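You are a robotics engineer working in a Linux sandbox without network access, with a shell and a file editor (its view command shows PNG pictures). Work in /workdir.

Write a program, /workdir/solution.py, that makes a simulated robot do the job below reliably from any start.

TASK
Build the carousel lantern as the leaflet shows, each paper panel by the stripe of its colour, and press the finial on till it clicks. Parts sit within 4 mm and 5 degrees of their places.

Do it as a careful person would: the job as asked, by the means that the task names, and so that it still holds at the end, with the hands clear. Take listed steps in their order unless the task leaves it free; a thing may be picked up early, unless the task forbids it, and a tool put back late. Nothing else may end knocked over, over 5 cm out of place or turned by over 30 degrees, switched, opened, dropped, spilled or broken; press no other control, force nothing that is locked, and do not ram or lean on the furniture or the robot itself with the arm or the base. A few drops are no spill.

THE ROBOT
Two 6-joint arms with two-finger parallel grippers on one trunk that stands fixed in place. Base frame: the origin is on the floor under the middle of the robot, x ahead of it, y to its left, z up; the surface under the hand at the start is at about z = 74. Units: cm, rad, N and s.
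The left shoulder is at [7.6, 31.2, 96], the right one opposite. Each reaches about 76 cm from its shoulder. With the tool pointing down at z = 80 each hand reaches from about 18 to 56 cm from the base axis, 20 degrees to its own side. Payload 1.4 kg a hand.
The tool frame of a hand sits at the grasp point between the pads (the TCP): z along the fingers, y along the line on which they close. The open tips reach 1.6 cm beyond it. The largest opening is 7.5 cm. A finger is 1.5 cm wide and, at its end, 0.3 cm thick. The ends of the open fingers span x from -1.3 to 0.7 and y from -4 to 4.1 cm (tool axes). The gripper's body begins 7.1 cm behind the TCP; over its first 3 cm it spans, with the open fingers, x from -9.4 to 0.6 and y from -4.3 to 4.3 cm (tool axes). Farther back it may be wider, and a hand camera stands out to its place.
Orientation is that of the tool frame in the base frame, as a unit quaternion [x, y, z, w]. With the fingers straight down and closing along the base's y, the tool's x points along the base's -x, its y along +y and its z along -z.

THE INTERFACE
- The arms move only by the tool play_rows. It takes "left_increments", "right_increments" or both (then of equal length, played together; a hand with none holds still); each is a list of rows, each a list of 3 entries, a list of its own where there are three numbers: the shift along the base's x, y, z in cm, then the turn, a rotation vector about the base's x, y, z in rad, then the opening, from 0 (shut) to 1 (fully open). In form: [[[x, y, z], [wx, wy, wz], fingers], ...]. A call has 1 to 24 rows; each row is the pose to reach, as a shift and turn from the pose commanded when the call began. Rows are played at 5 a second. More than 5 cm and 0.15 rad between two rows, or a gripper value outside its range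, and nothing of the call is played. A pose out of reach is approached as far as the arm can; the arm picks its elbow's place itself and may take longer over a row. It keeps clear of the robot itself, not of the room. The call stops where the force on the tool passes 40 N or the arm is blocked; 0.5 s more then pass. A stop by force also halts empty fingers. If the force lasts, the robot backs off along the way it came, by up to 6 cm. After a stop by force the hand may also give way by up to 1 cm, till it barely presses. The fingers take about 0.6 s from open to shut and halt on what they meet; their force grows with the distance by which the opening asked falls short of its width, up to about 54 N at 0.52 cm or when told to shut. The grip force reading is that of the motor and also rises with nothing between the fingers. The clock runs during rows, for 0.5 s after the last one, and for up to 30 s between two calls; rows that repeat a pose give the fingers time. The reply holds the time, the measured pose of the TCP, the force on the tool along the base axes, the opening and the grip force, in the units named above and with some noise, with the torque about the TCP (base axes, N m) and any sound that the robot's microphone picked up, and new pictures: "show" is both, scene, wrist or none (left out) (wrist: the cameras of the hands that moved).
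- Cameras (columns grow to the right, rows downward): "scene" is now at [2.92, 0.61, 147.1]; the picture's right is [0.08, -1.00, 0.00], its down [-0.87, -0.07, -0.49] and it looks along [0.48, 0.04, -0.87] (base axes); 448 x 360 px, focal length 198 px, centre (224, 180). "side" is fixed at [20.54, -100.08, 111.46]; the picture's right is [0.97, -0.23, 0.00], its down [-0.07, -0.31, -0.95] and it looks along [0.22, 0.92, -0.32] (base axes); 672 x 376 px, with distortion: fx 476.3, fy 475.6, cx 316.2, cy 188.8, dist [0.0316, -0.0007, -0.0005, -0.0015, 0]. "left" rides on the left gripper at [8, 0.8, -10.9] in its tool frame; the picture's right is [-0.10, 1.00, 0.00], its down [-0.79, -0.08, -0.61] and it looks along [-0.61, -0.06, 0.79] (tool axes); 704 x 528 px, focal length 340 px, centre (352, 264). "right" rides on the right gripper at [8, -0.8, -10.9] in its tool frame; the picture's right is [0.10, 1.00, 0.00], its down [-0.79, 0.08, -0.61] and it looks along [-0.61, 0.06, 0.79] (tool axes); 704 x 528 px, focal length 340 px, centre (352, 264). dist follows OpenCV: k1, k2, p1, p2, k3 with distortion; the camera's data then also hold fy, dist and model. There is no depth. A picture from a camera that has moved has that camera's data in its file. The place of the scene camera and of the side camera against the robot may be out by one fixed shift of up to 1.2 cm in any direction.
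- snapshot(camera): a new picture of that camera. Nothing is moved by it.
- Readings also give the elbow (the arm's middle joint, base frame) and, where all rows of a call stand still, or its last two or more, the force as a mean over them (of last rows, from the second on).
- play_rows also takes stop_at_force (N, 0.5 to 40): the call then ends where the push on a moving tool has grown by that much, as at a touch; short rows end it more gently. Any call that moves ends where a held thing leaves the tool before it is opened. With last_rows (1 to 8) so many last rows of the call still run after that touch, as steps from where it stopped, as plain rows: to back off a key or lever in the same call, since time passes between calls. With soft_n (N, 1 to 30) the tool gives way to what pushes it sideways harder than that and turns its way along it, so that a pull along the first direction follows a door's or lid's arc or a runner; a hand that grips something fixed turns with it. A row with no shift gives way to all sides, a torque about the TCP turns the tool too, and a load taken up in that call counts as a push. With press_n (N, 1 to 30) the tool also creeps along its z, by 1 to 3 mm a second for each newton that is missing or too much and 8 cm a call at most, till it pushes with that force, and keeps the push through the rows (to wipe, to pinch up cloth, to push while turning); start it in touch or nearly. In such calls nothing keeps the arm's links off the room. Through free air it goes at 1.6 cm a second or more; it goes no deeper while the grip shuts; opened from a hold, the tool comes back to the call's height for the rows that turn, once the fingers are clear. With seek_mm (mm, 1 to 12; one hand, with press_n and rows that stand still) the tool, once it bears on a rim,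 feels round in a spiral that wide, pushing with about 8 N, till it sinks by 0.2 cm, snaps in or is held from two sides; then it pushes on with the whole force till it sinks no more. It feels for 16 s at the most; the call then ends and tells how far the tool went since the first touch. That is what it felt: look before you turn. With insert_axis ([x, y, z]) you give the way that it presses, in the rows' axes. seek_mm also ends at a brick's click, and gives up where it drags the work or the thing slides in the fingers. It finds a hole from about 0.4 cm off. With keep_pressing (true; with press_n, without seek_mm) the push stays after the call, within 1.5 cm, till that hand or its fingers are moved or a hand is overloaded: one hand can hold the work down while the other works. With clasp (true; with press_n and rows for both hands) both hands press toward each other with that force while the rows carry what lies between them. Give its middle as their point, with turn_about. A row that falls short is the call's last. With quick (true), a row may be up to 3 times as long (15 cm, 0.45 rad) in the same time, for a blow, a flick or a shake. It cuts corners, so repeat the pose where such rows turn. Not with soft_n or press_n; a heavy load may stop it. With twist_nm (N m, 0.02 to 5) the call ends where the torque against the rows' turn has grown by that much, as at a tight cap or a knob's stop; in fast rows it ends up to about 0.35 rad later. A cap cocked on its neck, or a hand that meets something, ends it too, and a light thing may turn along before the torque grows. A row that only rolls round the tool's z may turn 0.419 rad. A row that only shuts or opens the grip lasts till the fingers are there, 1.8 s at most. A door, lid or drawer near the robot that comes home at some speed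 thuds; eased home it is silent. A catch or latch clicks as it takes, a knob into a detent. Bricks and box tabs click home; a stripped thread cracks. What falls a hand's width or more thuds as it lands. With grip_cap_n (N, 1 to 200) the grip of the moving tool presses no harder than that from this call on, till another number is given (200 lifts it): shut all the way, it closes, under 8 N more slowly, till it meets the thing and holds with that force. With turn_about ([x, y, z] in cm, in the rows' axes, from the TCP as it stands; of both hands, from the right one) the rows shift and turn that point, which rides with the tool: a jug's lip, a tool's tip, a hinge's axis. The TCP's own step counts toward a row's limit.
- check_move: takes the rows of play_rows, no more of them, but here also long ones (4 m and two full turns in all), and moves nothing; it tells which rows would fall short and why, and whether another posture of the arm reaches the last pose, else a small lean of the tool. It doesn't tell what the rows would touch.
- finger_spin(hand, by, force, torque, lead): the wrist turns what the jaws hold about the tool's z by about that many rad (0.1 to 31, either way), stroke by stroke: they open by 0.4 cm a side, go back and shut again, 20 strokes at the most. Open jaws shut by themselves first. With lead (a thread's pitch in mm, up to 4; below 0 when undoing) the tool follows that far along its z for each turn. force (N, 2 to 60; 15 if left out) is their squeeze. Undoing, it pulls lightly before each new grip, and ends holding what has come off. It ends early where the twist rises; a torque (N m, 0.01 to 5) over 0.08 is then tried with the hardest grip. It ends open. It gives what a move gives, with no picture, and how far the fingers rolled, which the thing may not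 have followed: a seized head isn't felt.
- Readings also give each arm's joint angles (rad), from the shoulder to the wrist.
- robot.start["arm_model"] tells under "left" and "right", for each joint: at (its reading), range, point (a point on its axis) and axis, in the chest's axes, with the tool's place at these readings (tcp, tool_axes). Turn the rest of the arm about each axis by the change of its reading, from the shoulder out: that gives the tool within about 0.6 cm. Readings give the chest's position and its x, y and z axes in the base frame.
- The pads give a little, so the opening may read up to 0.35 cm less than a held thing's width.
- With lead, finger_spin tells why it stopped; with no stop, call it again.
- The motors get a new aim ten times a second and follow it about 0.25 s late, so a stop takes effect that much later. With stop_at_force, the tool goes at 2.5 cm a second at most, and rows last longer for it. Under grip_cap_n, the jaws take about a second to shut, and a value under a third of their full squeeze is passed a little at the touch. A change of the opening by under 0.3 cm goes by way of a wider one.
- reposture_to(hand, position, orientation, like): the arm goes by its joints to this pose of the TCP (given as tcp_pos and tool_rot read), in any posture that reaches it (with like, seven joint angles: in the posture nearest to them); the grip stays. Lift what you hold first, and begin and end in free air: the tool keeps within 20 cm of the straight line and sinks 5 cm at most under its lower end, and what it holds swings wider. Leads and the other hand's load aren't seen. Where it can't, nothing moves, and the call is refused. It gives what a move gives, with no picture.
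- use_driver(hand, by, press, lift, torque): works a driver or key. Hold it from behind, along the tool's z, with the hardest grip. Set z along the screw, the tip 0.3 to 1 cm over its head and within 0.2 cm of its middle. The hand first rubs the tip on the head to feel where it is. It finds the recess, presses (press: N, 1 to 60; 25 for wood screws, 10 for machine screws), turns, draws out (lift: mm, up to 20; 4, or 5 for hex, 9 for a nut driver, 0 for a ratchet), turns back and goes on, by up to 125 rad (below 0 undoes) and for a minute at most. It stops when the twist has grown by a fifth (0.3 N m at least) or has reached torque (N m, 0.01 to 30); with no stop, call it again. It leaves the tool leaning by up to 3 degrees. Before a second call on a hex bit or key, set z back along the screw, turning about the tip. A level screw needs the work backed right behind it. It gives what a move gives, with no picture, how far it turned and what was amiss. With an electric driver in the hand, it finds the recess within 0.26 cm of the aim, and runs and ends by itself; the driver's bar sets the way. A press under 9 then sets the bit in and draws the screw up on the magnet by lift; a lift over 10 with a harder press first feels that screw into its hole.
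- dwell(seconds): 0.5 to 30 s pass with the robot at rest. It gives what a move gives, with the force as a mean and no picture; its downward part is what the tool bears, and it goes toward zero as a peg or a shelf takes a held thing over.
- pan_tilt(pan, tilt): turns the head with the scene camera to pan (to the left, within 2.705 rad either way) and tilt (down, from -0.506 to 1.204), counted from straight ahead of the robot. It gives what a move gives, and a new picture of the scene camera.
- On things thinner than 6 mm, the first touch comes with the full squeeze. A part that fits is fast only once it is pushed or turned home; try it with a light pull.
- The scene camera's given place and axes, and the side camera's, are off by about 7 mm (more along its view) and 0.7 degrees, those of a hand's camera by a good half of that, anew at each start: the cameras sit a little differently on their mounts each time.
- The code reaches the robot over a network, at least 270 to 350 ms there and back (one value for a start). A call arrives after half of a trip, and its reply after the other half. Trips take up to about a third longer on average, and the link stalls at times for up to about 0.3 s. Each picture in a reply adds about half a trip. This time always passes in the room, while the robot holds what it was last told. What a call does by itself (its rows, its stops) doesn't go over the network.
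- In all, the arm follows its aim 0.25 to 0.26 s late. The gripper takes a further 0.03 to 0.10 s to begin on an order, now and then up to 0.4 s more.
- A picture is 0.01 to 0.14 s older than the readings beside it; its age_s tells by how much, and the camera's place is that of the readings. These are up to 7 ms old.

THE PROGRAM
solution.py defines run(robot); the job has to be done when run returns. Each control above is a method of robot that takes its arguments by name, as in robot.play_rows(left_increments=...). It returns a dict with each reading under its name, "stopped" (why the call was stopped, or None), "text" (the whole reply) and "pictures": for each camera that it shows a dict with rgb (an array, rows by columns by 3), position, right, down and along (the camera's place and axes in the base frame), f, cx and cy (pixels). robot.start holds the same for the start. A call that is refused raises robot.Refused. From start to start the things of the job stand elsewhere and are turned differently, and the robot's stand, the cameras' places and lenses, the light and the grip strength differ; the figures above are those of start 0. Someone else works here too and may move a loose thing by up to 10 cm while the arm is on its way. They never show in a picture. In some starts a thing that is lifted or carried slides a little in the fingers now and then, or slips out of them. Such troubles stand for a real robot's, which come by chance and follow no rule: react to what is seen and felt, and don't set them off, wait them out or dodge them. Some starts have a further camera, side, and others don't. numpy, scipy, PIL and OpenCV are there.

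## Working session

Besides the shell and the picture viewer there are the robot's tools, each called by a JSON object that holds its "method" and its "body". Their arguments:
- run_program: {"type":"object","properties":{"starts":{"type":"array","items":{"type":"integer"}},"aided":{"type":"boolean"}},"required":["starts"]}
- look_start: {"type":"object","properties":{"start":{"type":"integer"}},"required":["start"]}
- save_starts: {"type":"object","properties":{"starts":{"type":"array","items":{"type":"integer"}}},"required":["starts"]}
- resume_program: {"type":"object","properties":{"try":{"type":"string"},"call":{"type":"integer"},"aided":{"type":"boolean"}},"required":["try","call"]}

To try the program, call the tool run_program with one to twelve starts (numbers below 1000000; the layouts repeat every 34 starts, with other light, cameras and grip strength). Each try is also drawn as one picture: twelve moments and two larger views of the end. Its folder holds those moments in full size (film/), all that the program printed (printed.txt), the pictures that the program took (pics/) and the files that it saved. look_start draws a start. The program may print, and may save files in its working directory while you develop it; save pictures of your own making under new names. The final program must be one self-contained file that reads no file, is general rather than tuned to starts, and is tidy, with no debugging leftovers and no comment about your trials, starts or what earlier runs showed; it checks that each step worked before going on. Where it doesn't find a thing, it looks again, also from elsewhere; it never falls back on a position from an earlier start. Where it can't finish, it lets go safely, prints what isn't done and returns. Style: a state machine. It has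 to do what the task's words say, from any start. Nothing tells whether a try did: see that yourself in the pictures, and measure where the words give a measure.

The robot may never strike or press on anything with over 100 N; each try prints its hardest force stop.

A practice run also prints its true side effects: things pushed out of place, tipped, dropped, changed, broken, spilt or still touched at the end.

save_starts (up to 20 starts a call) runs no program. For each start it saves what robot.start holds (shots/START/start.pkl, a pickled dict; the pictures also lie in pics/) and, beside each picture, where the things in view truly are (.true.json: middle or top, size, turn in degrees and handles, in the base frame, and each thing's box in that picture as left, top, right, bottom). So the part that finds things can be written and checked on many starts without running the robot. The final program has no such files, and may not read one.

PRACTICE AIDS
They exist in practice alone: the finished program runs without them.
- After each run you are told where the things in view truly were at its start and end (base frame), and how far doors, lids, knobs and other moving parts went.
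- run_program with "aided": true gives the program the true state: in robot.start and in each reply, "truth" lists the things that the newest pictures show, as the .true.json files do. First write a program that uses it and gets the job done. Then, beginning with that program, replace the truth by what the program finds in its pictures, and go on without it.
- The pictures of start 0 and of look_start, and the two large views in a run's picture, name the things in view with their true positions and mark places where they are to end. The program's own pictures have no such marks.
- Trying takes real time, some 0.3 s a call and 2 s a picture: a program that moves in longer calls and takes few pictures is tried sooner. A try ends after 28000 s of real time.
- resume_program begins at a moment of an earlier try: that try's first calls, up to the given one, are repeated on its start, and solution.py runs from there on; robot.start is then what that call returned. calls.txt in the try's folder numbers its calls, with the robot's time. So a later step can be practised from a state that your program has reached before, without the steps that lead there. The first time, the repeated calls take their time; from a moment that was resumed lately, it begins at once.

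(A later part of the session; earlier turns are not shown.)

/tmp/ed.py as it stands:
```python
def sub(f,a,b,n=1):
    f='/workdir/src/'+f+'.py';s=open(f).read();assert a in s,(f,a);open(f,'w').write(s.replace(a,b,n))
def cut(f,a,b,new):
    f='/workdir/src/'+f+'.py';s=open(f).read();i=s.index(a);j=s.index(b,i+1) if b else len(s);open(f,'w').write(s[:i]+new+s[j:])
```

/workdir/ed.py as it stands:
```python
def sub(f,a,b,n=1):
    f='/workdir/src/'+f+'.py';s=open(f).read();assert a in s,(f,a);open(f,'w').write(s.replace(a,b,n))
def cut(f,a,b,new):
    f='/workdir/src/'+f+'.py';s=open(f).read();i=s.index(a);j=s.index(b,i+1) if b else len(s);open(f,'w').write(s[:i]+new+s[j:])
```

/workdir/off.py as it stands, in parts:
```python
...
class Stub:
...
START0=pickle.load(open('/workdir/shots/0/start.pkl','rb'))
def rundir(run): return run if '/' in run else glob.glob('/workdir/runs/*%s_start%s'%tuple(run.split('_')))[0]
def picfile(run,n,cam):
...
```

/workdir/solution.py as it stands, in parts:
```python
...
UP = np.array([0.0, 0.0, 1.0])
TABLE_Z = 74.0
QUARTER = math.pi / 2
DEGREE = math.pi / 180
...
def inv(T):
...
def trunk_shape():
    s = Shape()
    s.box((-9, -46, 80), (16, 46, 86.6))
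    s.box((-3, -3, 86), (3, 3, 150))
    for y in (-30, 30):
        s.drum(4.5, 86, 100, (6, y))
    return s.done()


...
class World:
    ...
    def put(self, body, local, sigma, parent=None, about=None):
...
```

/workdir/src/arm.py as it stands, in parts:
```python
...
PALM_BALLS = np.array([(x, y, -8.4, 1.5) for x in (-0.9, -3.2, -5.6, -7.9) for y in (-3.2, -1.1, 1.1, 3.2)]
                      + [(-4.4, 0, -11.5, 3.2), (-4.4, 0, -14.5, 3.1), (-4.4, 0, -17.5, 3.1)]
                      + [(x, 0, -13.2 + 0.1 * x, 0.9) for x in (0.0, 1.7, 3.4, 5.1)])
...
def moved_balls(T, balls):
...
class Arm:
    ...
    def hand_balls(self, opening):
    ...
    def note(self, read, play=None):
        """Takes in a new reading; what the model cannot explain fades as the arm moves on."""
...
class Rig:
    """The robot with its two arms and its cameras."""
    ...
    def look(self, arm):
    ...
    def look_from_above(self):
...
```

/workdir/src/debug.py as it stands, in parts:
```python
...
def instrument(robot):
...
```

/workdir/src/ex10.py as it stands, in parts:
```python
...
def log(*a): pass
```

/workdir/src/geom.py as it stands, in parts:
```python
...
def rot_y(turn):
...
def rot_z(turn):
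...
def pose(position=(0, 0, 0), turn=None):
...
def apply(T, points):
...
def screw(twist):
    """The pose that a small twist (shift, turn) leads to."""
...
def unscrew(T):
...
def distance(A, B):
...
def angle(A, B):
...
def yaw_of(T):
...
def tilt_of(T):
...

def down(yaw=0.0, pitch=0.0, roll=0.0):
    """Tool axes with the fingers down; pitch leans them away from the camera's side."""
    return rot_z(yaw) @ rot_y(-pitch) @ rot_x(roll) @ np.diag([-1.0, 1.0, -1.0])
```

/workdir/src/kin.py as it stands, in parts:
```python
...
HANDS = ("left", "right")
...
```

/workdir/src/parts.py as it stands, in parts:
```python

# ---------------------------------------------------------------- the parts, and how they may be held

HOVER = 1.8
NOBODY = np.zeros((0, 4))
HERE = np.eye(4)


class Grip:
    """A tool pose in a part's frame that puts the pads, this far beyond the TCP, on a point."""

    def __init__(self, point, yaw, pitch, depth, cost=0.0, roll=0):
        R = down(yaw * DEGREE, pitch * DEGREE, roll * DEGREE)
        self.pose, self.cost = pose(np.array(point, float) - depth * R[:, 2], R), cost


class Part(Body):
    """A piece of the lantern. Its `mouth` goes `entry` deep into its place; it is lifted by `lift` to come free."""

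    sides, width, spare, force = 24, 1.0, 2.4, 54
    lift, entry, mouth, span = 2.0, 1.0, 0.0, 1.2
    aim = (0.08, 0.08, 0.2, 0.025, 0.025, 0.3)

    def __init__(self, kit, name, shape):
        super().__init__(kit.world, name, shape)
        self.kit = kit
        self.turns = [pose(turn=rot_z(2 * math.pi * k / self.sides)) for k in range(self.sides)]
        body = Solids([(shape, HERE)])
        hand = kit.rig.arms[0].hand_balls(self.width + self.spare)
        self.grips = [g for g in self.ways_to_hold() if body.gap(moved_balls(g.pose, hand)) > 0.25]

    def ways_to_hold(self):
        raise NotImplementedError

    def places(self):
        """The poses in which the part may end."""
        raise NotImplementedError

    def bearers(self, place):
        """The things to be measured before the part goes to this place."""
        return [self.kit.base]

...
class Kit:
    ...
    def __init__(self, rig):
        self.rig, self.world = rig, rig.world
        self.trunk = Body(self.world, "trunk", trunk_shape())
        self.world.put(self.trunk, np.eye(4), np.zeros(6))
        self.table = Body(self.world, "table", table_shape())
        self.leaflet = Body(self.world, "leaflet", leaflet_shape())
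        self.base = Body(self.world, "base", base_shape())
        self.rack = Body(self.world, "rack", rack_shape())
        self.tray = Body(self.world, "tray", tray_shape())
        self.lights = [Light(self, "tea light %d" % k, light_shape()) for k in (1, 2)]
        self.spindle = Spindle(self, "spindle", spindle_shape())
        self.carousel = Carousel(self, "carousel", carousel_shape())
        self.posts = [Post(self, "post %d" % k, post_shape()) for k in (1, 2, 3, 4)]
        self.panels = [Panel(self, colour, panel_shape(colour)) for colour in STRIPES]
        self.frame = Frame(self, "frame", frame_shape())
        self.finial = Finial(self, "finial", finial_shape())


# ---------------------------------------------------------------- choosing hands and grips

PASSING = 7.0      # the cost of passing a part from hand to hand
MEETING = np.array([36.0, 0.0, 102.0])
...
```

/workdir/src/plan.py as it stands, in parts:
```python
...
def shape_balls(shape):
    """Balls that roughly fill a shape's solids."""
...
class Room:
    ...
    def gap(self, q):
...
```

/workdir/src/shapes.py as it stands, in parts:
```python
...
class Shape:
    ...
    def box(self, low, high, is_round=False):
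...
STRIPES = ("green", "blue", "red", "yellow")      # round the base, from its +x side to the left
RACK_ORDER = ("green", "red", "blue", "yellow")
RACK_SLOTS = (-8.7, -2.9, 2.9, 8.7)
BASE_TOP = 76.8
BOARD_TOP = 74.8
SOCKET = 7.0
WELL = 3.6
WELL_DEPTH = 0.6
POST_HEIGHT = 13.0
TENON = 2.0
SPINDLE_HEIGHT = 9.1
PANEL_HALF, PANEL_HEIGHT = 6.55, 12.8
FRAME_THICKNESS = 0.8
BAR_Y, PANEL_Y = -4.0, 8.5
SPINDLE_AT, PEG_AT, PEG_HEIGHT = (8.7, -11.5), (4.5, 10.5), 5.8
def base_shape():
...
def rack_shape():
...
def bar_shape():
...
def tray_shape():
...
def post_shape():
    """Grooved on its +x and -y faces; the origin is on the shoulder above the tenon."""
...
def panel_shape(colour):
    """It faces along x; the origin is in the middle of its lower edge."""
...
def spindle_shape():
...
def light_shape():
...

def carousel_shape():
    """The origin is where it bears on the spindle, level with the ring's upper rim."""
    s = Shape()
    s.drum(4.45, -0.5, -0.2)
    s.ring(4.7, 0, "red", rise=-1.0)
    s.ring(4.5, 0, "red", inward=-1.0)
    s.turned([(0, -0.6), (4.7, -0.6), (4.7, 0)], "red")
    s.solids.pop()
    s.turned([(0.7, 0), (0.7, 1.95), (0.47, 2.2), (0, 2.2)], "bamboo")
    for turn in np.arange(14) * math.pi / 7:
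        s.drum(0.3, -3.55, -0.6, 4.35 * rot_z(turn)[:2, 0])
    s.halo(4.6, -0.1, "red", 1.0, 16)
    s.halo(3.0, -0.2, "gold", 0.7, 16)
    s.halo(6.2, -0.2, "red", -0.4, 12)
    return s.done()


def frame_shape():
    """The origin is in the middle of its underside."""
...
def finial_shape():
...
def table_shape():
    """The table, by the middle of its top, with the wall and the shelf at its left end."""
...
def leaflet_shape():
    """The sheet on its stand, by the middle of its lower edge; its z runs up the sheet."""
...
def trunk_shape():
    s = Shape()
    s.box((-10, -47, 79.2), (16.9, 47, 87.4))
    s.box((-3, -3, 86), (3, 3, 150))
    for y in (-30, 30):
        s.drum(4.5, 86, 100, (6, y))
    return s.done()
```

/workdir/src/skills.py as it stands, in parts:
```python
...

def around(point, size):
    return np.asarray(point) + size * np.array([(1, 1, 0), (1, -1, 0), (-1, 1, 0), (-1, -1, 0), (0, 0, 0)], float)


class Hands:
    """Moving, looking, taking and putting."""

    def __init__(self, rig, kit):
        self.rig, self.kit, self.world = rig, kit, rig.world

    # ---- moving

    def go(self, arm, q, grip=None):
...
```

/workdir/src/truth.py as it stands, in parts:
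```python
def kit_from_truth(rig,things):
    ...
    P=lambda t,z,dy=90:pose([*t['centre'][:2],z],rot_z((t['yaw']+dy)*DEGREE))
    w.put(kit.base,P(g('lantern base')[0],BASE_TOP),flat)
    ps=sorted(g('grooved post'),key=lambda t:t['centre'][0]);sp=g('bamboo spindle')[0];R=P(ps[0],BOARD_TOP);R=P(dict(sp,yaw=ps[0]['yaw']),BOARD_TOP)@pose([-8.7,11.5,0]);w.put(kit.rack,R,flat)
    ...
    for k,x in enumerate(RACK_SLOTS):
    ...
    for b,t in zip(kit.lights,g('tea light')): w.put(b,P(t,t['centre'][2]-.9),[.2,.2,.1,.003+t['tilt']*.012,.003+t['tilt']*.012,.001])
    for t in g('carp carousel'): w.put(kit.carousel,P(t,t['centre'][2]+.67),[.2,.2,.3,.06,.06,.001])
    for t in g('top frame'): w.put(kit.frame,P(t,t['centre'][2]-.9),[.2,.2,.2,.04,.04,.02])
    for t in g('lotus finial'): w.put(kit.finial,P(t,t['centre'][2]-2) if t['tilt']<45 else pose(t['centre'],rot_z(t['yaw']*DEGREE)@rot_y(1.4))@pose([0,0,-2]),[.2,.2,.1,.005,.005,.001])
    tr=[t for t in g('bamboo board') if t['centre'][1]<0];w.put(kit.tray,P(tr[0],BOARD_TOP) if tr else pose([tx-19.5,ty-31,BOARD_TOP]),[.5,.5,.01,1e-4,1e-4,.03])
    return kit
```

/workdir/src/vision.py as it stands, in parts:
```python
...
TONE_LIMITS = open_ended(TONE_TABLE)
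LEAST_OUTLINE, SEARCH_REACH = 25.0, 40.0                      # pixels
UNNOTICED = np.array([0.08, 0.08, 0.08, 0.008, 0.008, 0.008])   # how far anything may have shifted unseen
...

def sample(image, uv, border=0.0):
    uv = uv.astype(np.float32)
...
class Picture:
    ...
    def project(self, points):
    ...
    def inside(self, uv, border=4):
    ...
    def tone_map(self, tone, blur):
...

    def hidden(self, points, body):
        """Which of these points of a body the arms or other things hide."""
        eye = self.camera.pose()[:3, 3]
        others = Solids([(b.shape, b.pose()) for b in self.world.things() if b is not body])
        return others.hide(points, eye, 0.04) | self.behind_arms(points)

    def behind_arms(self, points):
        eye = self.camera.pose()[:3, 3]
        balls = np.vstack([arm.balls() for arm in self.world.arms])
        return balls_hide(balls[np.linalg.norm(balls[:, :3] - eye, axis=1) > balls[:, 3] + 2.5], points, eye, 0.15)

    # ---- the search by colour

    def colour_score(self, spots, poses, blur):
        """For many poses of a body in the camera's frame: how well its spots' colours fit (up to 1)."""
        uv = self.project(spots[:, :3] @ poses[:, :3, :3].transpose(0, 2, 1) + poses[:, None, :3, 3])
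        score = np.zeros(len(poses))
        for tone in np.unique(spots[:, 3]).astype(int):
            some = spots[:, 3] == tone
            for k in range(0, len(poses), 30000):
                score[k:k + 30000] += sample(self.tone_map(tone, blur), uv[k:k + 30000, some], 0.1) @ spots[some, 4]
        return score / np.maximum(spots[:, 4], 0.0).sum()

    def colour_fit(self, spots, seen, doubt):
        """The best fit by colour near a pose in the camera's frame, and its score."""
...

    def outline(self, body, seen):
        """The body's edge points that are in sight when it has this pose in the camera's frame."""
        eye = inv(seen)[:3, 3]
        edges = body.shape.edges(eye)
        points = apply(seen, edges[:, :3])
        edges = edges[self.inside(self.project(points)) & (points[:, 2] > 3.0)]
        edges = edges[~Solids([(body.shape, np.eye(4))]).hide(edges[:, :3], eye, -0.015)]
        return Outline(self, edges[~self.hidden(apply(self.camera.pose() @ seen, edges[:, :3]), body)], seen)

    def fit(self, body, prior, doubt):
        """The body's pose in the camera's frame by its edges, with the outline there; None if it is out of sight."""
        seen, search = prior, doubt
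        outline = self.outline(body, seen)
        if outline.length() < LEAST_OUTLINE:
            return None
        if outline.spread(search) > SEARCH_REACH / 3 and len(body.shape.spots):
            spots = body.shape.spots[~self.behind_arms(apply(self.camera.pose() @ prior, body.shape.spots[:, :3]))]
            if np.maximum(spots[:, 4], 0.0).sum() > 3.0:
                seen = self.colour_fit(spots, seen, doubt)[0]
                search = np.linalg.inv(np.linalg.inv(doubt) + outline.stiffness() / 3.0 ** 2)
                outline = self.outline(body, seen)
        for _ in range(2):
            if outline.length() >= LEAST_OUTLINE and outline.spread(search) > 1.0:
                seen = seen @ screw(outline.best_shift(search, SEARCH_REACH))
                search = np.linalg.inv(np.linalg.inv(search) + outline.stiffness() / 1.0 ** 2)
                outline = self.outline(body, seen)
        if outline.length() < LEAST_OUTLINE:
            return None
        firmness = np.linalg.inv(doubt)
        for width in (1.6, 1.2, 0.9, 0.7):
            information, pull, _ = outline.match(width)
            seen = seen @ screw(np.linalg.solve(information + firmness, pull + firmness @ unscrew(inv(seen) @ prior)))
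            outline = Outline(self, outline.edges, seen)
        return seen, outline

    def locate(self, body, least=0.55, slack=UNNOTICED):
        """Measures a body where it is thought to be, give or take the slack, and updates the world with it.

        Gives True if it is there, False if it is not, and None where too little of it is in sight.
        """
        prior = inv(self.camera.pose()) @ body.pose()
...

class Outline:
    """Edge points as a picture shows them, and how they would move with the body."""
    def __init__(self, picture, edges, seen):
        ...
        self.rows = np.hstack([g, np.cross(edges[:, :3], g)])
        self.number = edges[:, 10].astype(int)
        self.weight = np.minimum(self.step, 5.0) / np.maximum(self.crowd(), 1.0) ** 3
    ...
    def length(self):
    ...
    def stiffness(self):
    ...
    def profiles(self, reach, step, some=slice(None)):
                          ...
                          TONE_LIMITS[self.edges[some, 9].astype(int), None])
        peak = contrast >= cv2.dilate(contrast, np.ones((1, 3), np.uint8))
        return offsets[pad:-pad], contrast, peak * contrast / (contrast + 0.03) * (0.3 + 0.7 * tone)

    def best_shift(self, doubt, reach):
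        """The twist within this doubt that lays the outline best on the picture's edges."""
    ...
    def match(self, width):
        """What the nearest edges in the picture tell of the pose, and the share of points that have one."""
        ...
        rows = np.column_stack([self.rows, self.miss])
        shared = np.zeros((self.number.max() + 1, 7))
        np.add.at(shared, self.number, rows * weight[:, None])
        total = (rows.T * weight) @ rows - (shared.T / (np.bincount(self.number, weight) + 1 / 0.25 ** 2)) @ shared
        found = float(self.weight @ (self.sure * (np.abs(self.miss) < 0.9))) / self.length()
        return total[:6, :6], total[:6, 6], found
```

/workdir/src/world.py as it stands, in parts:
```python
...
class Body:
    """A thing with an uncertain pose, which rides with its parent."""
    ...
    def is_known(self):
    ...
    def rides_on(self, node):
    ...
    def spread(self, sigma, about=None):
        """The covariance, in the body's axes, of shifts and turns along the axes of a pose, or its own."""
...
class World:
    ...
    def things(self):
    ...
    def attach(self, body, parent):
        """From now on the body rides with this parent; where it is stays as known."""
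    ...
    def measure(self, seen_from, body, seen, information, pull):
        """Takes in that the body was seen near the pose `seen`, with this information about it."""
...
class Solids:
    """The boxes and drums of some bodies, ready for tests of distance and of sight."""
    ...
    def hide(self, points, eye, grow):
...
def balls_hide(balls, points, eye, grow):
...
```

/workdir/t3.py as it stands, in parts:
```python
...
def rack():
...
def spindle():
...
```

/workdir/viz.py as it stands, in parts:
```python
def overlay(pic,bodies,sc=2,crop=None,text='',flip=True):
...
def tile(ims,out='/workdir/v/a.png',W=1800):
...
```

View /workdir/v/a.png

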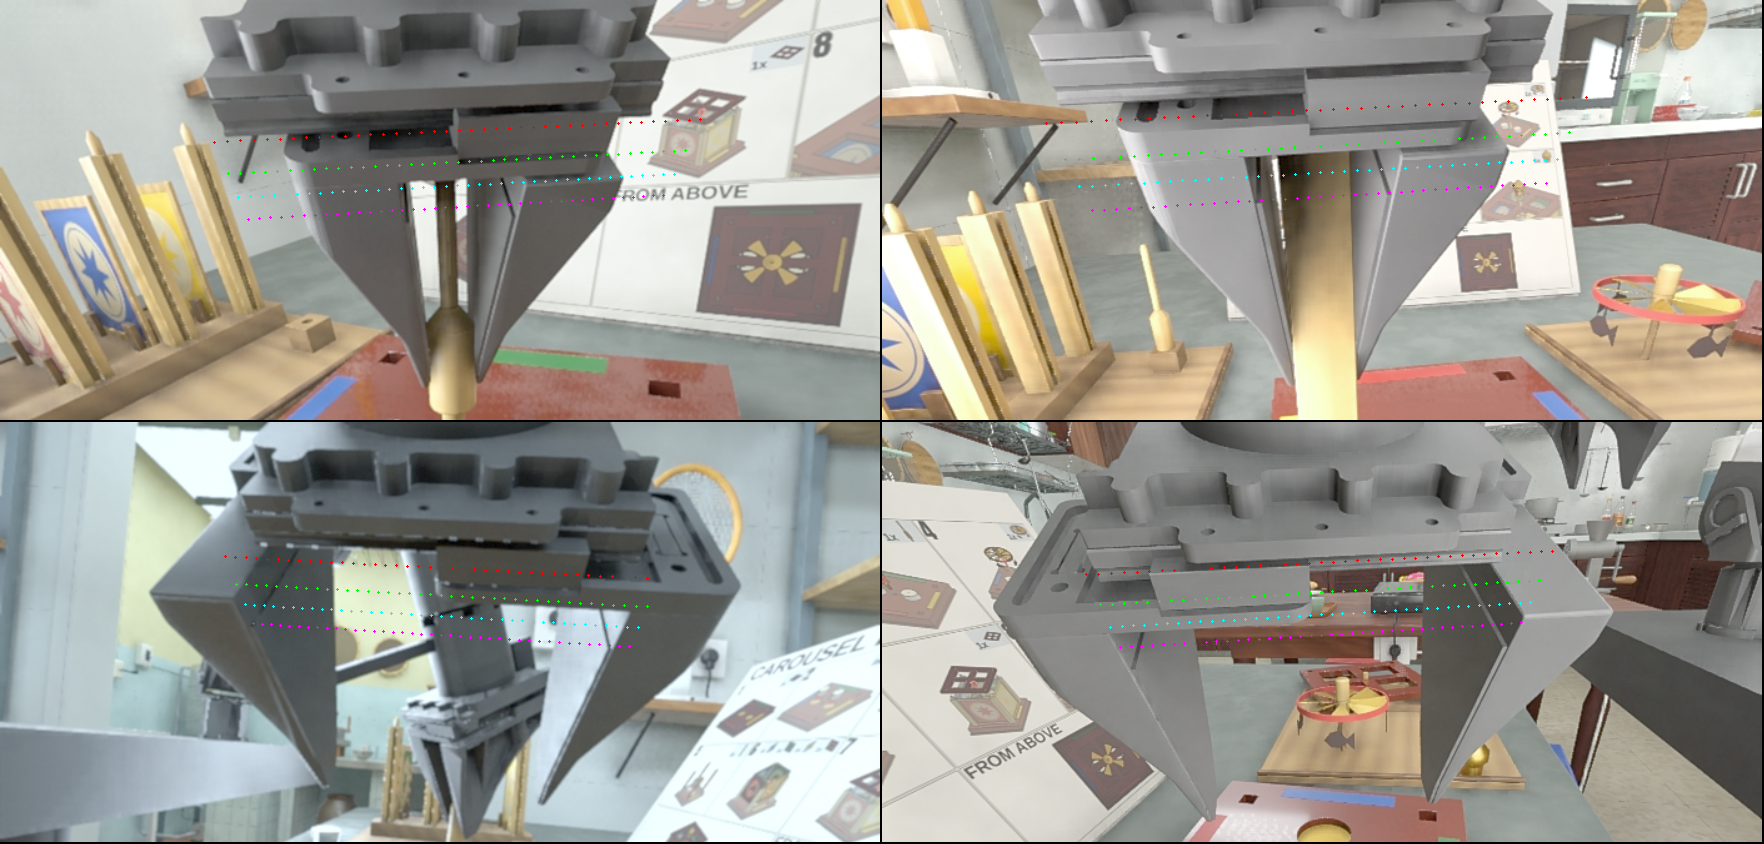

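```bash
cd /workdir && python - <<'EOF'
exec(open('ed.py').read())
sub('arm','''                      + [(-4.4, 0, -11.5, 3.2),''','''                      + [(-0.1, y, -6.8, 0.85) for y in np.linspace(-3.6, 3.6, 9)]
                      + [(x, y, -7.1, 0.9) for x in (-1.6, -3.1, -4.6, -6.1, -7.6) for y in (-1.3, 0, 1.3)]
                      + [(-4.4, 0, -11.5, 3.2),''')
cut('vision','LEAST_OUTLINE, SEARCH_REACH','def sample','''LEAST_OUTLINE, SEARCH_REACH = 45.0, 40.0      # pixels
SURPRISE = 25.0                               # the misfit beyond which a thing counts as moved
FAIR_FIT, GOOD_FIT = 0.4, 0.62                # shares of an outline that lie on edges of the picture


''')
cut('vision','    def hidden(self','    # ---- the search by colour','''    def hidden(self, points, body):
        """Which of these points the arms hide, or things other than this body and its riders."""
        eye = self.camera.pose()[:3, 3]
        others = Solids([(b.shape, b.pose()) for b in self.world.things() if not b.rides_on(body)])
        balls = np.vstack([arm.balls() for arm in self.world.arms])
        balls = balls[np.linalg.norm(balls[:, :3] - eye, axis=1) > balls[:, 3] + 2.5]
        return others.hide(points, eye, 0.04) | balls_hide(balls, points, eye, 0.15)

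''')
sub('vision','''    def colour_fit(self''','''    def likeliest(self, body, poses, step, count=4):
        """The few poses, some steps apart, at which the colours fit best and the body would be in sight."""
        seen, spots = inv(self.camera.pose()) @ poses, spots_of(body)
        framed = self.inside(self.project(seen[:, :3, 3])) & (seen[:, 2, 3] > 6.0)
        poses, seen, found = poses[framed], seen[framed], []
        if len(poses):
            score = self.colour_score(spots, seen, min(0.3 * step * self.focal / np.median(seen[:, 2, 3]), 5.0))
            while len(found) < count and score.max() > 0.25:
                T, best = poses[score.argmax()], float(score.max())
                score[np.linalg.norm(poses[:, :3, 3] - T[:3, 3], axis=1) < 2.0 + step] = 0.0
                if self.hidden(apply(T, spots[spots[:, 4] > 0, :3]), body).mean() < 0.7:
                    found.append((best, T))
        return found

    def colour_fit(self''')
cut('vision','    def outline(self, body','class Outline','''    def outline(self, body, seen):
        """The edge points of a body and its snug riders that are in sight when it has this pose in the camera's frame."""
        eye, family, edges = inv(seen)[:3, 3], body.family(), []
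        for k, (member, T) in enumerate(family):
            if member is body or member.is_snug:
                own = member.shape.edges(apply(inv(T), eye))
                edges.append(np.hstack([apply(T, own[:, :3]), own[:, 3:6] @ T[:3, :3].T, own[:, 6:9] @ T[:3, :3].T,
                                        own[:, 9:] + [0, 300 * k]]))
        edges = np.vstack(edges)
        points = apply(seen, edges[:, :3])
        edges = edges[self.inside(self.project(points)) & (points[:, 2] > 3.0)]
        edges = edges[~Solids([(member.shape, T) for member, T in family]).hide(edges[:, :3], eye, -0.015)]
        return Outline(self, edges[~self.hidden(apply(self.camera.pose() @ seen, edges[:, :3]), body)], seen)

    def fit(self, body, prior, doubt):
        """The body's pose in the camera's frame by its edges, with the outline there; None if it is out of sight."""
        seen, search = prior, doubt
        outline = self.outline(body, seen)
        if outline.length() < LEAST_OUTLINE:
            return None
        if outline.spread(search) > SEARCH_REACH / 3:
            spots = spots_of(body)
            spots = spots[~self.hidden(apply(self.camera.pose() @ prior, spots[:, :3]), body)]
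            if np.maximum(spots[:, 4], 0.0).sum() > 3.0:
                seen = self.colour_fit(spots, seen, doubt)[0]
                search = np.linalg.inv(np.linalg.inv(doubt) + outline.stiffness() / 3.0 ** 2)
                outline = self.outline(body, seen)
        for _ in range(2):
            if outline.length() >= LEAST_OUTLINE and outline.spread(search) > 1.0:
                seen = seen @ screw(outline.best_shift(search, SEARCH_REACH))
                search = np.linalg.inv(np.linalg.inv(search) + outline.stiffness() / 1.0 ** 2)
                outline = self.outline(body, seen)
        if outline.length() < LEAST_OUTLINE:
            return None
        firmness = np.linalg.inv(doubt)
        for width in (1.6, 1.2, 0.9, 0.7):
            information, pull, _ = outline.match(width)
            seen = seen @ screw(np.linalg.solve(information + firmness, pull + firmness @ unscrew(inv(seen) @ prior)))
            outline = Outline(self, outline.edges, seen)
        return seen, outline

    def locate(self, body, least=FAIR_FIT):
        """Measures a body where it is thought to be, give or take its leeway, and updates the world with it.

        Gives True if it is there, False if it is not, and None where too little of it is in sight.
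        """
        near, far = body.leeway()
        sighting = Sighting(self, body, near)
        if sighting.seen is None:
            return None
        if sighting.found < max(GOOD_FIT, least) or sighting.has_moved:
            wider = Sighting(self, body, near + far)
            if wider.found > max(GOOD_FIT, sighting.found + 0.08) and wider.length > 0.6 * sighting.length:
                sighting = wider
        self.last = (sighting.found, sighting.surprise, sighting.length)  #D
        if sighting.has_moved and sighting.length < 2 * LEAST_OUTLINE:
            return None
        if sighting.found < max(least, GOOD_FIT * sighting.has_moved):
            return False
        sighting.take_in()
        return True


def spots_of(body):
    """The coloured spots of a body and its riders."""
    return np.vstack([np.hstack([apply(T, member.shape.spots[:, :3]), member.shape.spots[:, 3:]])
                      for member, T in body.family()])


class Sighting:
    """What a picture tells of a body that may have moved by so much (a covariance) since it was last seen."""

    def __init__(self, picture, body, leeway):
        self.picture, self.body, self.leeway = picture, body, leeway
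        self.seen, self.found = None, 0.0
        prior = inv(picture.camera.pose()) @ body.pose()
        doubt = body.world.doubt(picture.camera, body)
        fit = picture.fit(body, prior, doubt + leeway)
        if fit is not None:
            self.seen, outline = fit
            self.information, self.pull, self.found = outline.match(0.7)
            told = self.information @ unscrew(inv(prior) @ self.seen) + self.pull
            self.jump = (np.linalg.solve(self.information + np.linalg.inv(doubt + leeway), told)
                         - np.linalg.solve(self.information + np.linalg.inv(doubt), told))
            self.has_moved, self.length = told @ self.jump > SURPRISE, outline.length()
            self.surprise = told @ self.jump  #D

    def take_in(self):
        world, slots = self.body.world, self.body.slots
        if self.has_moved:
            world.covariance[slots, slots] += self.leeway
        world.measure(self.picture.camera, self.body, self.seen, self.information, self.pull)


''')
sub('vision','''        peak = contrast >= cv2.dilate(contrast, np.ones((1, 3), np.uint8))
''','''        peak = contrast >= cv2.dilate(contrast, np.ones((1, 3), np.uint8))
        self.blind = (colours.min((1, 2)) > 0.85) | (colours.max((1, 2)) < 0.07)
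''')
sub('vision','''        found = float(self.weight @ (self.sure * (np.abs(self.miss) < 0.9))) / self.length()
''','''        hits = self.sure * (np.abs(self.miss) < 0.9)
        found = float(self.weight @ hits / (self.weight @ (1 - 0.7 * self.blind * (1 - hits))))
''')
sub('vision','''        shared = np.zeros((self.number.max() + 1, 7))
        np.add.at(shared, self.number, rows * weight[:, None])
''','''        shared = np.zeros((self.number.max() + 1, 7))
        np.add.at(shared, self.number, rows * weight[:, None])
''')
sub('vision','self.number = edges[:, 10].astype(int)','self.number = np.unique(edges[:, 10], return_inverse=True)[1]')
EOF
```

```text
(no output)
```

```bash
cd /workdir && python - <<'EOF'
exec(open('ed.py').read())
cut('vision','        uv = self.project(spots[:, :3] @ poses','        return score / np','''        score = np.zeros(len(poses))
        for k in range(0, len(poses), 10000):
            some = poses[k:k + 10000].astype(np.float32)
            uv = self.project(spots[:, :3].astype(np.float32) @ some[:, :3, :3].transpose(0, 2, 1) + some[:, None, :3, 3])
            for tone in np.unique(spots[:, 3]).astype(int):
                alike = spots[:, 3] == tone
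                score[k:k + 10000] += sample(self.tone_map(tone, blur), uv[:, alike], 0.1) @ spots[alike, 4]
''')
cut('parts','\n\n# ---------------------------------------------------------------- the parts','# ---------------------------------------------------------------- choosing hands','''

# ---------------------------------------------------------------- the parts, and how they may be held

UNNOTICED = np.array([0.08, 0.08, 0.08, 0.008, 0.008, 0.008])      # how far anything may have shifted unseen
SLIDE = np.array([0.1, 0.03, 0.1, 0.006, 0.04, 0.006])             # how a part shifts between the pads (tool axes)
SNUG = np.array([0.03, 0.03, 0.01, 0.003, 0.003, 0.02])            # the play of a tenon in its hole
ON_EDGE = (0.4, 0.22)                                              # how a part on uneven ground is raised and tilted


def resting(height, count=1, span=2 * math.pi, lean=0.0):
    """Poses on a level surface: with the origin this high, leaning so far, and turned in equal steps."""
    yaws = (np.arange(count) - (count - 1) / 2) * span / count
    return [pose(height * UP, rot_z(yaw) @ rot_y(lean)) for yaw in yaws]


class Thing(Body):
    """Something on the table. It is searched for in steps of `step`; its height and tilt vary by `wobble`."""

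    def __init__(self, kit, name, shape, rests, step, wobble=(0.003, 1e-4)):
        super().__init__(kit.world, name, shape)
        self.kit, self.rests, self.step, self.wobble = kit, np.array(rests), step, wobble
        self.balls = shape_balls(shape)
        self.is_stowed = False      # it stands in a hole or a slot, and moves only with its parent
        self.last_seen = None

    def on_the_level(self, shift, turn, wobble):
        """The covariance of a move over the surface that the thing stands on."""
        return self.spread((shift, shift, wobble[0], wobble[1], wobble[1], turn), pose(self.pose()[:3, 3]))

    def leeway(self):
        """Covariances of how it may have moved since it was last seen: as a rule, and at worst."""
        return self.on_the_level(0.08, 0.008, (0.003, 1e-4)), self.on_the_level(1.2, 0.1, self.wobble)

    def is_sure(self):
        return self.is_known() and np.trace(self.world.doubt(self.kit.base, self)[:3, :3]) < 0.45 ** 2


class Grip:
    """A tool pose in a part's frame that puts the pads, this far beyond the TCP, on a point."""

    def __init__(self, point, yaw, pitch, depth, cost=0.0, roll=0):
        self.cost = cost + abs(roll) / 6
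        self.pose, self.squared = (pose(np.array(point, float) - depth * R[:, 2], R)
                                   for R in (down(yaw * DEGREE, pitch * DEGREE, turn * DEGREE) for turn in (roll, 0)))


class Part(Thing):
    """A piece of the lantern. Its `tips` go `entry` deep into its place; it is lifted by `lift` to come free."""

    sides, width, spare, force = 24, 1.0, 2.4, 54
    lift, entry, tips = 2.0, 1.0, [(0.0, 0.0, 0.0)]
    aim = (0.08, 0.08, 0.2, 0.03, 0.03, 0.3)      # how well it is lined up over its place
    ways_in = ("plain", "stir")
    fits_snugly = False

    def __init__(self, kit, name, shape, rests, step=0.8, wobble=(0.03, 0.005)):
        super().__init__(kit, name, shape, rests, step, wobble)
        self.turns = [pose(turn=rot_z(2 * math.pi * k / self.sides)) for k in range(self.sides)]
        self.mouth = pose(np.mean(self.tips, 0))
        self.is_placed, self.home, self.bad_holds = False, None, []
        body = Solids([(shape, HERE)])
        hand = kit.rig.arms[0].hand_balls(self.width + self.spare)
        self.grips = [g for g in self.ways_to_hold() if body.gap(moved_balls(g.pose, hand)) > 0.25]

    def ways_to_hold(self):
        raise NotImplementedError

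    def places(self):
        """The poses in which the part may end."""
        raise NotImplementedError

    def next_places(self):
        return self.places()

    def bearers(self):
        """The things to be measured when the part goes to its place."""
        return [self.kit.base]

    def nearest_place(self, goal):
        """The end pose, as now known, that is most like this one."""
        place = min(self.places(), key=lambda T: distance(T, goal))
        if self.sides > 4:
            return place @ pose(turn=rot_z(yaw_of(inv(place) @ goal)))
        return min((place @ turn for turn in self.turns), key=lambda T: angle(T, goal))

    def over(self, goal):
        """How far the tips are from where they belong: the most that one is off to the side, and too high."""
        miss = apply(inv(goal) @ self.pose(), self.tips) - self.tips
        return float(np.hypot(miss[:, 0], miss[:, 1]).max()), float(miss[:, 2].max())

    def leeway(self):
        unnoticed = self.spread(UNNOTICED)
        if isinstance(self.parent, Arm):
            slide = self.spread(SLIDE, self.parent.tool)
            return slide + 0.1 * unnoticed, 30 * slide
        if self.is_stowed:
            return (0.1 * unnoticed, 0 * unnoticed) if self.is_snug else (unnoticed, 9 * unnoticed)
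        return unnoticed, self.on_the_level(1.0, 0.1, ON_EDGE)


class Light(Part):
    sides, width, spare, force, entry = 36, 3.6, 2.0, 30, WELL_DEPTH
    aim = (0.08, 0.08, 0.2, 0.04, 0.04, 0.3)

    def ways_to_hold(self):
        return [Grip((0, 0, 1.25 + 0.004 * abs(pitch)), 0, pitch, 1.2, abs(pitch - 20) / 20, roll)
                for pitch in (-30, -15, 0, 15, 28, 38, 46) for roll in (0, -9, 9, -17, 17)]

    def places(self):
        wells = [self.kit.base.pose() @ pose((0, y, -WELL_DEPTH)) for y in (-WELL, WELL)]
        taken = [light.pose() for light in self.kit.lights if light.is_placed and light is not self]
        return [well for well in wells if all(distance(well, T) > 2.5 for T in taken)]


class Spindle(Part):
    width, lift, entry, tips = 1.6, TENON + 1.0, TENON, [(0.0, 0.0, -TENON)]
    ways_in, fits_snugly = ("stir",), True

    def ways_to_hold(self):
        return [Grip((0, 0, 1.9), 0, pitch, 0.6, abs(pitch - 28) / 20) for pitch in (-30, -15, 15, 28, 38, 46)]

    def places(self):
        return [self.kit.base.pose()]


class Carousel(Part):
    width, lift, entry, tips = 1.4, 4.5, 1.5, [(0.0, 0.0, -1.5)]

    def ways_to_hold(self):
        return [Grip((0, 0, 1.3), 0, pitch, 0.9, abs(pitch - 15) / 20) for pitch in (0, 15, 28, 38, 46)]

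    def places(self):
        return [pose(apply(self.kit.spindle.pose(), SPINDLE_HEIGHT * UP), self.kit.base.pose()[:3, :3])]

    def bearers(self):
        return [self.kit.base, self.kit.spindle]


class Post(Part):
    sides, width, spare, lift, entry, tips = 1, 1.8, 2.0, TENON + 1.0, TENON, [(0.0, 0.0, -TENON)]
    aim = (0.08, 0.08, 0.2, 0.03, 0.03, 0.025)
    ways_in, fits_snugly = ("stir", "lean"), True

    def ways_to_hold(self):
        return [Grip((0, 0, z), yaw, pitch, 0.3, z / 5 + abs(pitch - 28) / 25) for yaw in (0, 90, 180, 270)
                for z in (4, 6.5, 9, 11.5) for pitch in (-70, -55, -40, -20, 0, 15, 28, 40, 52, 65, 78)]

    def places(self):
        sockets = [self.kit.base.pose() @ pose(turn=rot_z(k * QUARTER)) @ pose((-SOCKET, SOCKET, 0)) for k in range(4)]
        taken = [post.pose() for post in self.kit.posts if post.is_placed and post is not self]
        return [socket for socket in sockets if all(distance(socket, T) > 2.5 for T in taken)]

    def next_places(self):
        """The socket that is hardest to get at from the rack's side, while few posts are in the way."""
        side = math.copysign(0.5, self.kit.rack.pose()[1, 3])
        return [max(self.places(), key=lambda T: T[0, 3] - side * T[1, 3])]


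class Panel(Part):
    sides, width, spare, lift, entry = 2, 0.35, 2.4, 3.6, POST_HEIGHT
    tips = [(0.0, -PANEL_HALF, 0.0), (0.0, PANEL_HALF, 0.0)]
    aim = (0.06, 0.08, 0.2, 0.015, 0.03, 0.008)
    ways_in = ("rock", "stir")

    def __init__(self, kit, colour):
        super().__init__(kit, colour + " panel", panel_shape(colour), resting(0.17, 24, lean=QUARTER), 1.2)
        self.colour = colour

    def ways_to_hold(self):
        return [Grip((0, y, PANEL_HEIGHT - 0.7), 90, pitch, 0.8, abs(y) / 4 + abs(pitch - 15) / 40)
                for y in (-4.5, -2.2, 0, 2.2, 4.5) for pitch in (-45, -30, -15, 0, 15, 30, 45, 55, 65, 75)]

    def places(self):
        return [self.kit.base.pose() @ pose(turn=rot_z(STRIPES.index(self.colour) * QUARTER)) @ pose((SOCKET, 0, 0))]


class Frame(Part):
    sides, width, spare, lift, entry = 4, 1.8, 2.4, 2.5, 1.3
    tips = [(x, y, 0.0) for x in (-SOCKET, SOCKET) for y in (-SOCKET, SOCKET)]
    aim = (0.1, 0.1, 0.2, 0.015, 0.015, 0.01)

    def ways_to_hold(self):
        return [Grip((x, 0, 0.62 + 0.003 * pitch), 0, pitch, 1.25, abs(pitch - 10) / 20)
                for x in (-3.1, 2.4) for pitch in (0, 12, 24, 36)]

    def places(self):
        return [self.kit.base.pose() @ pose((0, 0, POST_HEIGHT))]


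class Finial(Part):
    width, spare, entry = 2.8, 2.0, 1.0

    def ways_to_hold(self):
        return [Grip((0, 0, 2.05), 0, pitch, 0.8, abs(pitch - 10) / 20) for pitch in range(-105, 121, 15)]

    def places(self):
        return [self.kit.frame.pose() @ pose((0, 0, FRAME_THICKNESS))]

    def bearers(self):
        return [self.kit.base, self.kit.frame]


class Bar(Part):
    """The rack's bar, which holds the posts and serves as a handle."""

    sides, width, spare, lift = 2, 3.2, 2.0, 0.0

    def ways_to_hold(self):
        return [Grip((x, 0, 1.35), 0, pitch, 0.9, abs(pitch - 20) / 20)
                for x in (-9.5, -5.8, 0, 5.8, 9.5) for pitch in (0, 15, 28, 40)]


class Kit:
    """All things on the table, and the search for them in a picture."""

    def __init__(self, rig):
        self.rig, self.world = rig, rig.world
        self.trunk = Body(self.world, "trunk", trunk_shape())
        self.world.put(self.trunk, HERE, np.zeros(6))
        self.table = Thing(self, "table", table_shape(), resting(0.0, 5, 0.25), 2.0)
        self.leaflet = Thing(self, "leaflet", leaflet_shape(), resting(0.0, 9, 0.9, 0.49), 2.0, (0.3, 0.02))
        self.base = Thing(self, "base", base_shape(), resting(BASE_TOP - TABLE_Z, 36), 1.5)
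        self.rack = Thing(self, "rack", rack_shape(), resting(BOARD_TOP - TABLE_Z, 36), 1.5)
        self.tray = Thing(self, "tray", tray_shape(), resting(BOARD_TOP - TABLE_Z, 9, 1.2), 1.5)
        self.lights = [Light(self, "tea light %d" % k, light_shape(), resting(0.0)) for k in (1, 2)]
        self.spindle = Spindle(self, "spindle", spindle_shape(), resting(0.8, 24, lean=QUARTER))
        self.carousel = Carousel(self, "carousel", carousel_shape(), resting(4.7), 1.0, (1.2, 0.06))
        self.posts = [Post(self, "post %d" % k, post_shape(), resting(0.9, 36, lean=QUARTER)) for k in (1, 2, 3, 4)]
        self.panels = [Panel(self, colour) for colour in RACK_ORDER]
        self.frame = Frame(self, "top frame", frame_shape(), resting(0.9, 12, QUARTER), 1.0, (0.4, 0.05))
        self.finial = Finial(self, "finial", finial_shape(), resting(0.0) + resting(1.35, 16, lean=QUARTER))
        self.steps = [self.lights, [self.spindle], [self.carousel], self.posts, self.panels, [self.frame], [self.finial]]

        self.stow(Bar(self, "rack's bar", bar_shape(), []), self.rack, pose((0, BAR_Y, 0)), 0.1 * SNUG)
        self.stow(self.spindle, self.rack, pose((*SPINDLE_AT, TENON + 0.05)), 1.3 * SNUG)
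        for post, x in zip(self.posts, RACK_SLOTS):
            self.stow(post, self.rack, pose((x, BAR_Y, TENON + 0.05)), 1.3 * SNUG)
        self.stow_panels()

    def stow(self, part, parent, local, sigma, is_snug=True):
        self.world.put(part, local, sigma, parent)
        part.is_stowed, part.is_snug = True, is_snug

    def stow_panels(self):
        for panel, x in zip(self.panels, RACK_SLOTS):
            self.stow(panel, self.rack, pose((x, PANEL_Y, 0)), (0.08, 0.12, 0.02, 0.002, 0.03, 0.01), False)

    def sort_panels(self, picture):
        """Tells by their colours which panel stands in which slot of the rack."""
        slots = np.array([inv(picture.camera.pose()) @ panel.pose() for panel in self.panels])
        scores = {panel: picture.colour_score(panel.shape.spots[panel.shape.spots[:, 2] > 10], slots, 1.0)
                  for panel in self.panels}
        self.panels[:] = max(itertools.permutations(self.panels),
                             key=lambda order: sum(scores[panel][k] for k, panel in enumerate(order)))
        log('  order', [p.colour for p in self.panels], np.array([scores[p] for p in self.panels]))  #D
        self.stow_panels()

    def loose(self):
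        """What stands about by itself, the big things first."""
        parts = [part for step in self.steps for part in step if not part.is_stowed and not isinstance(part.parent, Arm)]
        return [self.base, self.rack, self.tray] + parts

    def carriers(self, thing, points):
        """For points of the table: the height of the surface that this thing would find there, and whose it is."""
        heights, owners = np.full(len(points), TABLE_Z), np.full(len(points), None)
        for carrier, half in ((self.tray, BOARD_HALF), (self.rack, BOARD_HALF), (self.base, BASE_HALF)):
            if isinstance(thing, Part) and carrier.is_known():
                on = (np.abs(apply(inv(carrier.pose()), points)[:, :2]) < half).all(1)
                heights[on], owners[on] = carrier.pose()[2, 3], carrier
        return heights, owners

    def resting_poses(self, thing, centre=None, step=None):
        """All poses in which a thing may rest within the robot's view, or near a point."""
        step = step or thing.step
        low, high = ((17, -75), (85, 62)) if centre is None else (centre[:2] - 13, centre[:2] + 13)
        points = np.mgrid[low[0]:high[0]:step, low[1]:high[1]:step, 0:1].reshape(3, -1).T
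        points[:, 2] = self.carriers(thing, points)[0]
        poses = np.tile(thing.rests, (len(points), 1, 1))
        poses[:, :3, 3] += np.repeat(points, len(thing.rests), 0)
        return poses

    def guesses(self, picture, thing, centre=None):
        """The likeliest poses of a thing by the colours in a picture, where no other thing stands."""
        others = Solids([(b.shape, b.pose()) for b in self.world.things() if not b.rides_on(thing) and b is not self.table])
        likeliest = picture.likeliest(thing, self.resting_poses(thing, centre), thing.step)
        log('    guess', thing.name, [(round(s, 2), *T[:2, 3].round().tolist()) for s, T in likeliest])  #D
        return [T for score, T in likeliest if score > 0.7 * likeliest[0][0]
                and (not isinstance(thing, Part) or others.gap(moved_balls(T, thing.balls)) > -0.9)]

    def discover(self, picture, thing, centre=None):
        """Searches a picture for a thing and measures it; the world stays as it is if the thing is not found."""
        before = thing.parent, thing.local, self.world.covariance.copy()
        for T in self.guesses(picture, thing, centre):
            heights, owners = self.carriers(thing, around(T[:3, 3], 1.7))
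            self.world.put(thing, T, np.zeros(6))
            wobble = np.maximum(thing.wobble, ON_EDGE) if np.ptp(heights) > 0.1 else thing.wobble
            self.world.covariance[thing.slots, thing.slots] = thing.on_the_level(thing.step, 0.12, wobble)
            if picture.locate(thing, GOOD_FIT):
                if owners[-1] in (self.rack, self.base):
                    self.world.attach(thing, owners[-1])
                return True
        thing.parent, thing.local, self.world.covariance = before
        return False

    def spot(self, picture, thing):
        """Measures a thing where it is thought to be or, if it is loose and not there, nearby."""
        if not thing.is_known():
            return self.discover(picture, thing)
        found = picture.locate(thing)
        if found is False and thing in self.loose():
            return self.discover(picture, thing, thing.pose()[:3, 3])
        return found


''')
sub('shapes','BOARD_TOP = 74.8\n','BOARD_TOP = 74.8\nBASE_HALF, BOARD_HALF = (9.6, 9.6), (12.5, 16.5)\n')
sub('shapes','''    s.box((-9, -46''' if False else '''    s.box((-3, -3, 86), (3, 3, 150))
''','''    s.box((-3, -3, 86), (3, 3, 150))
''')
sub('geom','''def down(''','''def around(point, size):
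    return np.asarray(point) + size * np.array([(1, 1, 0), (1, -1, 0), (-1, 1, 0), (-1, -1, 0), (0, 0, 0)], float)


def down(''')
sub('parts','PASSING = 7.0 ','HOVER = 1.8\nNOBODY = np.zeros((0, 4))\nPASSING = 7.0 ')
cut('skills','def around(','class Hands','')
EOF
cat > off2.py <<'EOF'
# rebuild states logged by the OLD program with the NEW modules (by names)
exec(open('/workdir/off.py').read())
REN={'frame':'top frame','green':'green panel','red':'red panel','blue':'blue panel','yellow':'yellow panel'}
def oldpic(run,n,rig=None,keep=True):
    run=rundir(run);d=pickle.loads(zlib.decompress(open(f'{run}/p{n:03d}.pkl','rb').read()));st=d['state']
    rgb=d['rgb'] if d.get('rgb') is not None else cv2.imread(picfile(run,n,d['cam']))[:,:,::-1]
    return d,dict(d['data'],rgb=rgb)
EOF
cat > t19.py <<'EOF'
# survey test on old scene pictures + the 7 wrist views that followed
exec(open('off2.py').read());import tt
def truthxy(s,name): return [t for t in tt.things(s%34) if t['name']==name]
NM={'base':'lantern base','tea light 1':'tea light','tea light 2':'tea light','carousel':'carp carousel','top frame':'top frame','finial':'lotus finial','rack':'bamboo board','tray':'bamboo board'}
def report(kit,s):
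    o=[]
    for t in [kit.table,kit.leaflet]+kit.loose():
        if not t.is_known(): o.append(t.name+':?');continue
        P=t.pose();c=truthxy(s,NM.get(t.name,''));e=min([np.linalg.norm(np.array(x['centre'][:2])-apply(P,[0,0,2*(t is kit.finial)])[:2]) for x in c],default=99)
        o.append('%s(%.1f,%.1f,%.1f y%.0f t%.0f)%s%s'%(t.name,*P[:3,3],np.degrees(yaw_of(P)),np.degrees(tilt_of(P)),' e%.1f'%e if e<20 else '','' if t.is_sure() else '~'))
    return ' '.join(o)
V=len(sys.argv)>1 and sys.argv[1]=='v'
if not V: log=lambda *a:None
for s in map(int,sys.argv[1+V:]):
    t0=time.time();run='012_%d'%s;rig=Rig(Stub(START0));kit=Kit(rig);ims=[]
    if V: instrument(rig.robot) if False else None
    for n in range(1,9):
        d,data=oldpic(run,n);rig.robot.pic=data
        for a,x in zip(rig.arms,d['state']['arms']): a.note(x['read'],x['play']);a.opening=x['opening']
        if n==1:
            pic=rig.look_from_above()
            for t in [kit.table,kit.base,kit.rack,kit.leaflet,kit.tray,kit.carousel,kit.frame]: r=kit.discover(pic,t);log(t.name,r,getattr(pic,'last',0))
            print(s,'scene',report(kit,s),'%.0fs'%(time.time()-t0));ims.append(overlay(pic,[t for t in [kit.table,kit.leaflet]+kit.loose() if t.is_known()],2,(60,20,400,260),str(s),False))
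        else:
            pic=rig.look(rig.arms[HANDS.index(d['cam'])])
            for t in kit.loose(): pic.last=0;r=kit.spot(pic,t);log(n,t.name,r,np.array(pic.last))
            if n in(5,8): ims.append(overlay(pic,[t for t in [kit.table,kit.leaflet]+kit.loose() if t.is_known()],1))
    kit.sort_panels(pic);print(s,'wrist',report(kit,s),[p.colour for p in kit.panels],'%.0fs'%(time.time()-t0),flush=True);tile(ims,'v/s%d.png'%s,2200)
EOF
python t19.py v 36 2>&1 | cut -c1-250
```

```text
   0     guess table [(0.33, 61.0, -1.0)]
   0 table True (0.6506669645458063, np.float64(4.2243810332393975e-05), 602.9218985085149)
   0     guess base []
   0 base False (0.6506669645458063, np.float64(4.2243810332393975e-05), 602.9218985085149)
   0     guess rack []
   0 rack False (0.6506669645458063, np.float64(4.2243810332393975e-05), 602.9218985085149)
   0     guess leaflet []
   0 leaflet False (0.6506669645458063, np.float64(4.2243810332393975e-05), 602.9218985085149)
   0     guess tray []
   0 tray False (0.6506669645458063, np.float64(4.2243810332393975e-05), 602.9218985085149)
   0     guess carousel []
   0 carousel False (0.6506669645458063, np.float64(4.2243810332393975e-05), 602.9218985085149)
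   0     guess top frame []
   0 top frame False (0.6506669645458063, np.float64(4.2243810332393975e-05), 602.9218985085149)
Traceback (most recent call last):
  File "/workdir/t19.py", line 23, in <module>
    print(s,'scene',report(kit,s),'%.0fs'%(time.time()-t0));ims.append(overlay(pic,[t for t in [kit.table,kit.leaflet]+kit.loose() if t.is_known()],2,(60,20,400,260),str(s),False))
                    ~~~~~~^^^^^^^
  File "/workdir/t19.py", line 10, in report
    o.append('%s(%.1f,%.1f,%.1f y%.0f t%.0f)%s%s'%(t.name,*P[:3,3],np.degrees(yaw_of(P)),np.degrees(tilt_of(P)),' e%.1f'%e if e<20 else '','' if t.is_sure() else '~'))
                                                                                                                                                 ~~~~~~~~~^^
  File "/workdir/src/parts.py", line 36, in is_sure
    return self.is_known() and np.trace(self.world.doubt(self.kit.base, self)[:3, :3]) < 0.45 ** 2
                                        ~~~~~~~~~~~~~~~~^^^^^^^^^^^^^^^^^^^^^
  File "/workdir/src/world.py", line 85, in doubt
    H = self.sensitivity(seen_from, body)
  File "/workdir/src/world.py", line 80, in sensitivity
    J = body.jacobian() if seen_from is None else body.jacobian() - seen_from.jacobian()
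                                                                    ~~~~~~~~~~~~~~~~~~^^
  File "/workdir/src/world.py", line 22, in jacobian
    J[:, self.slots] += adjoint(self.pose())
                        ~~~~~~~^^^^^^^^^^^^^
  File "/workdir/src/geom.py", line 87, in adjoint
    out[:3, :3] = out[3:, 3:] = T[:3, :3]
                                ~^^^^^^^^
TypeError: 'NoneType' object is not subscriptable
```

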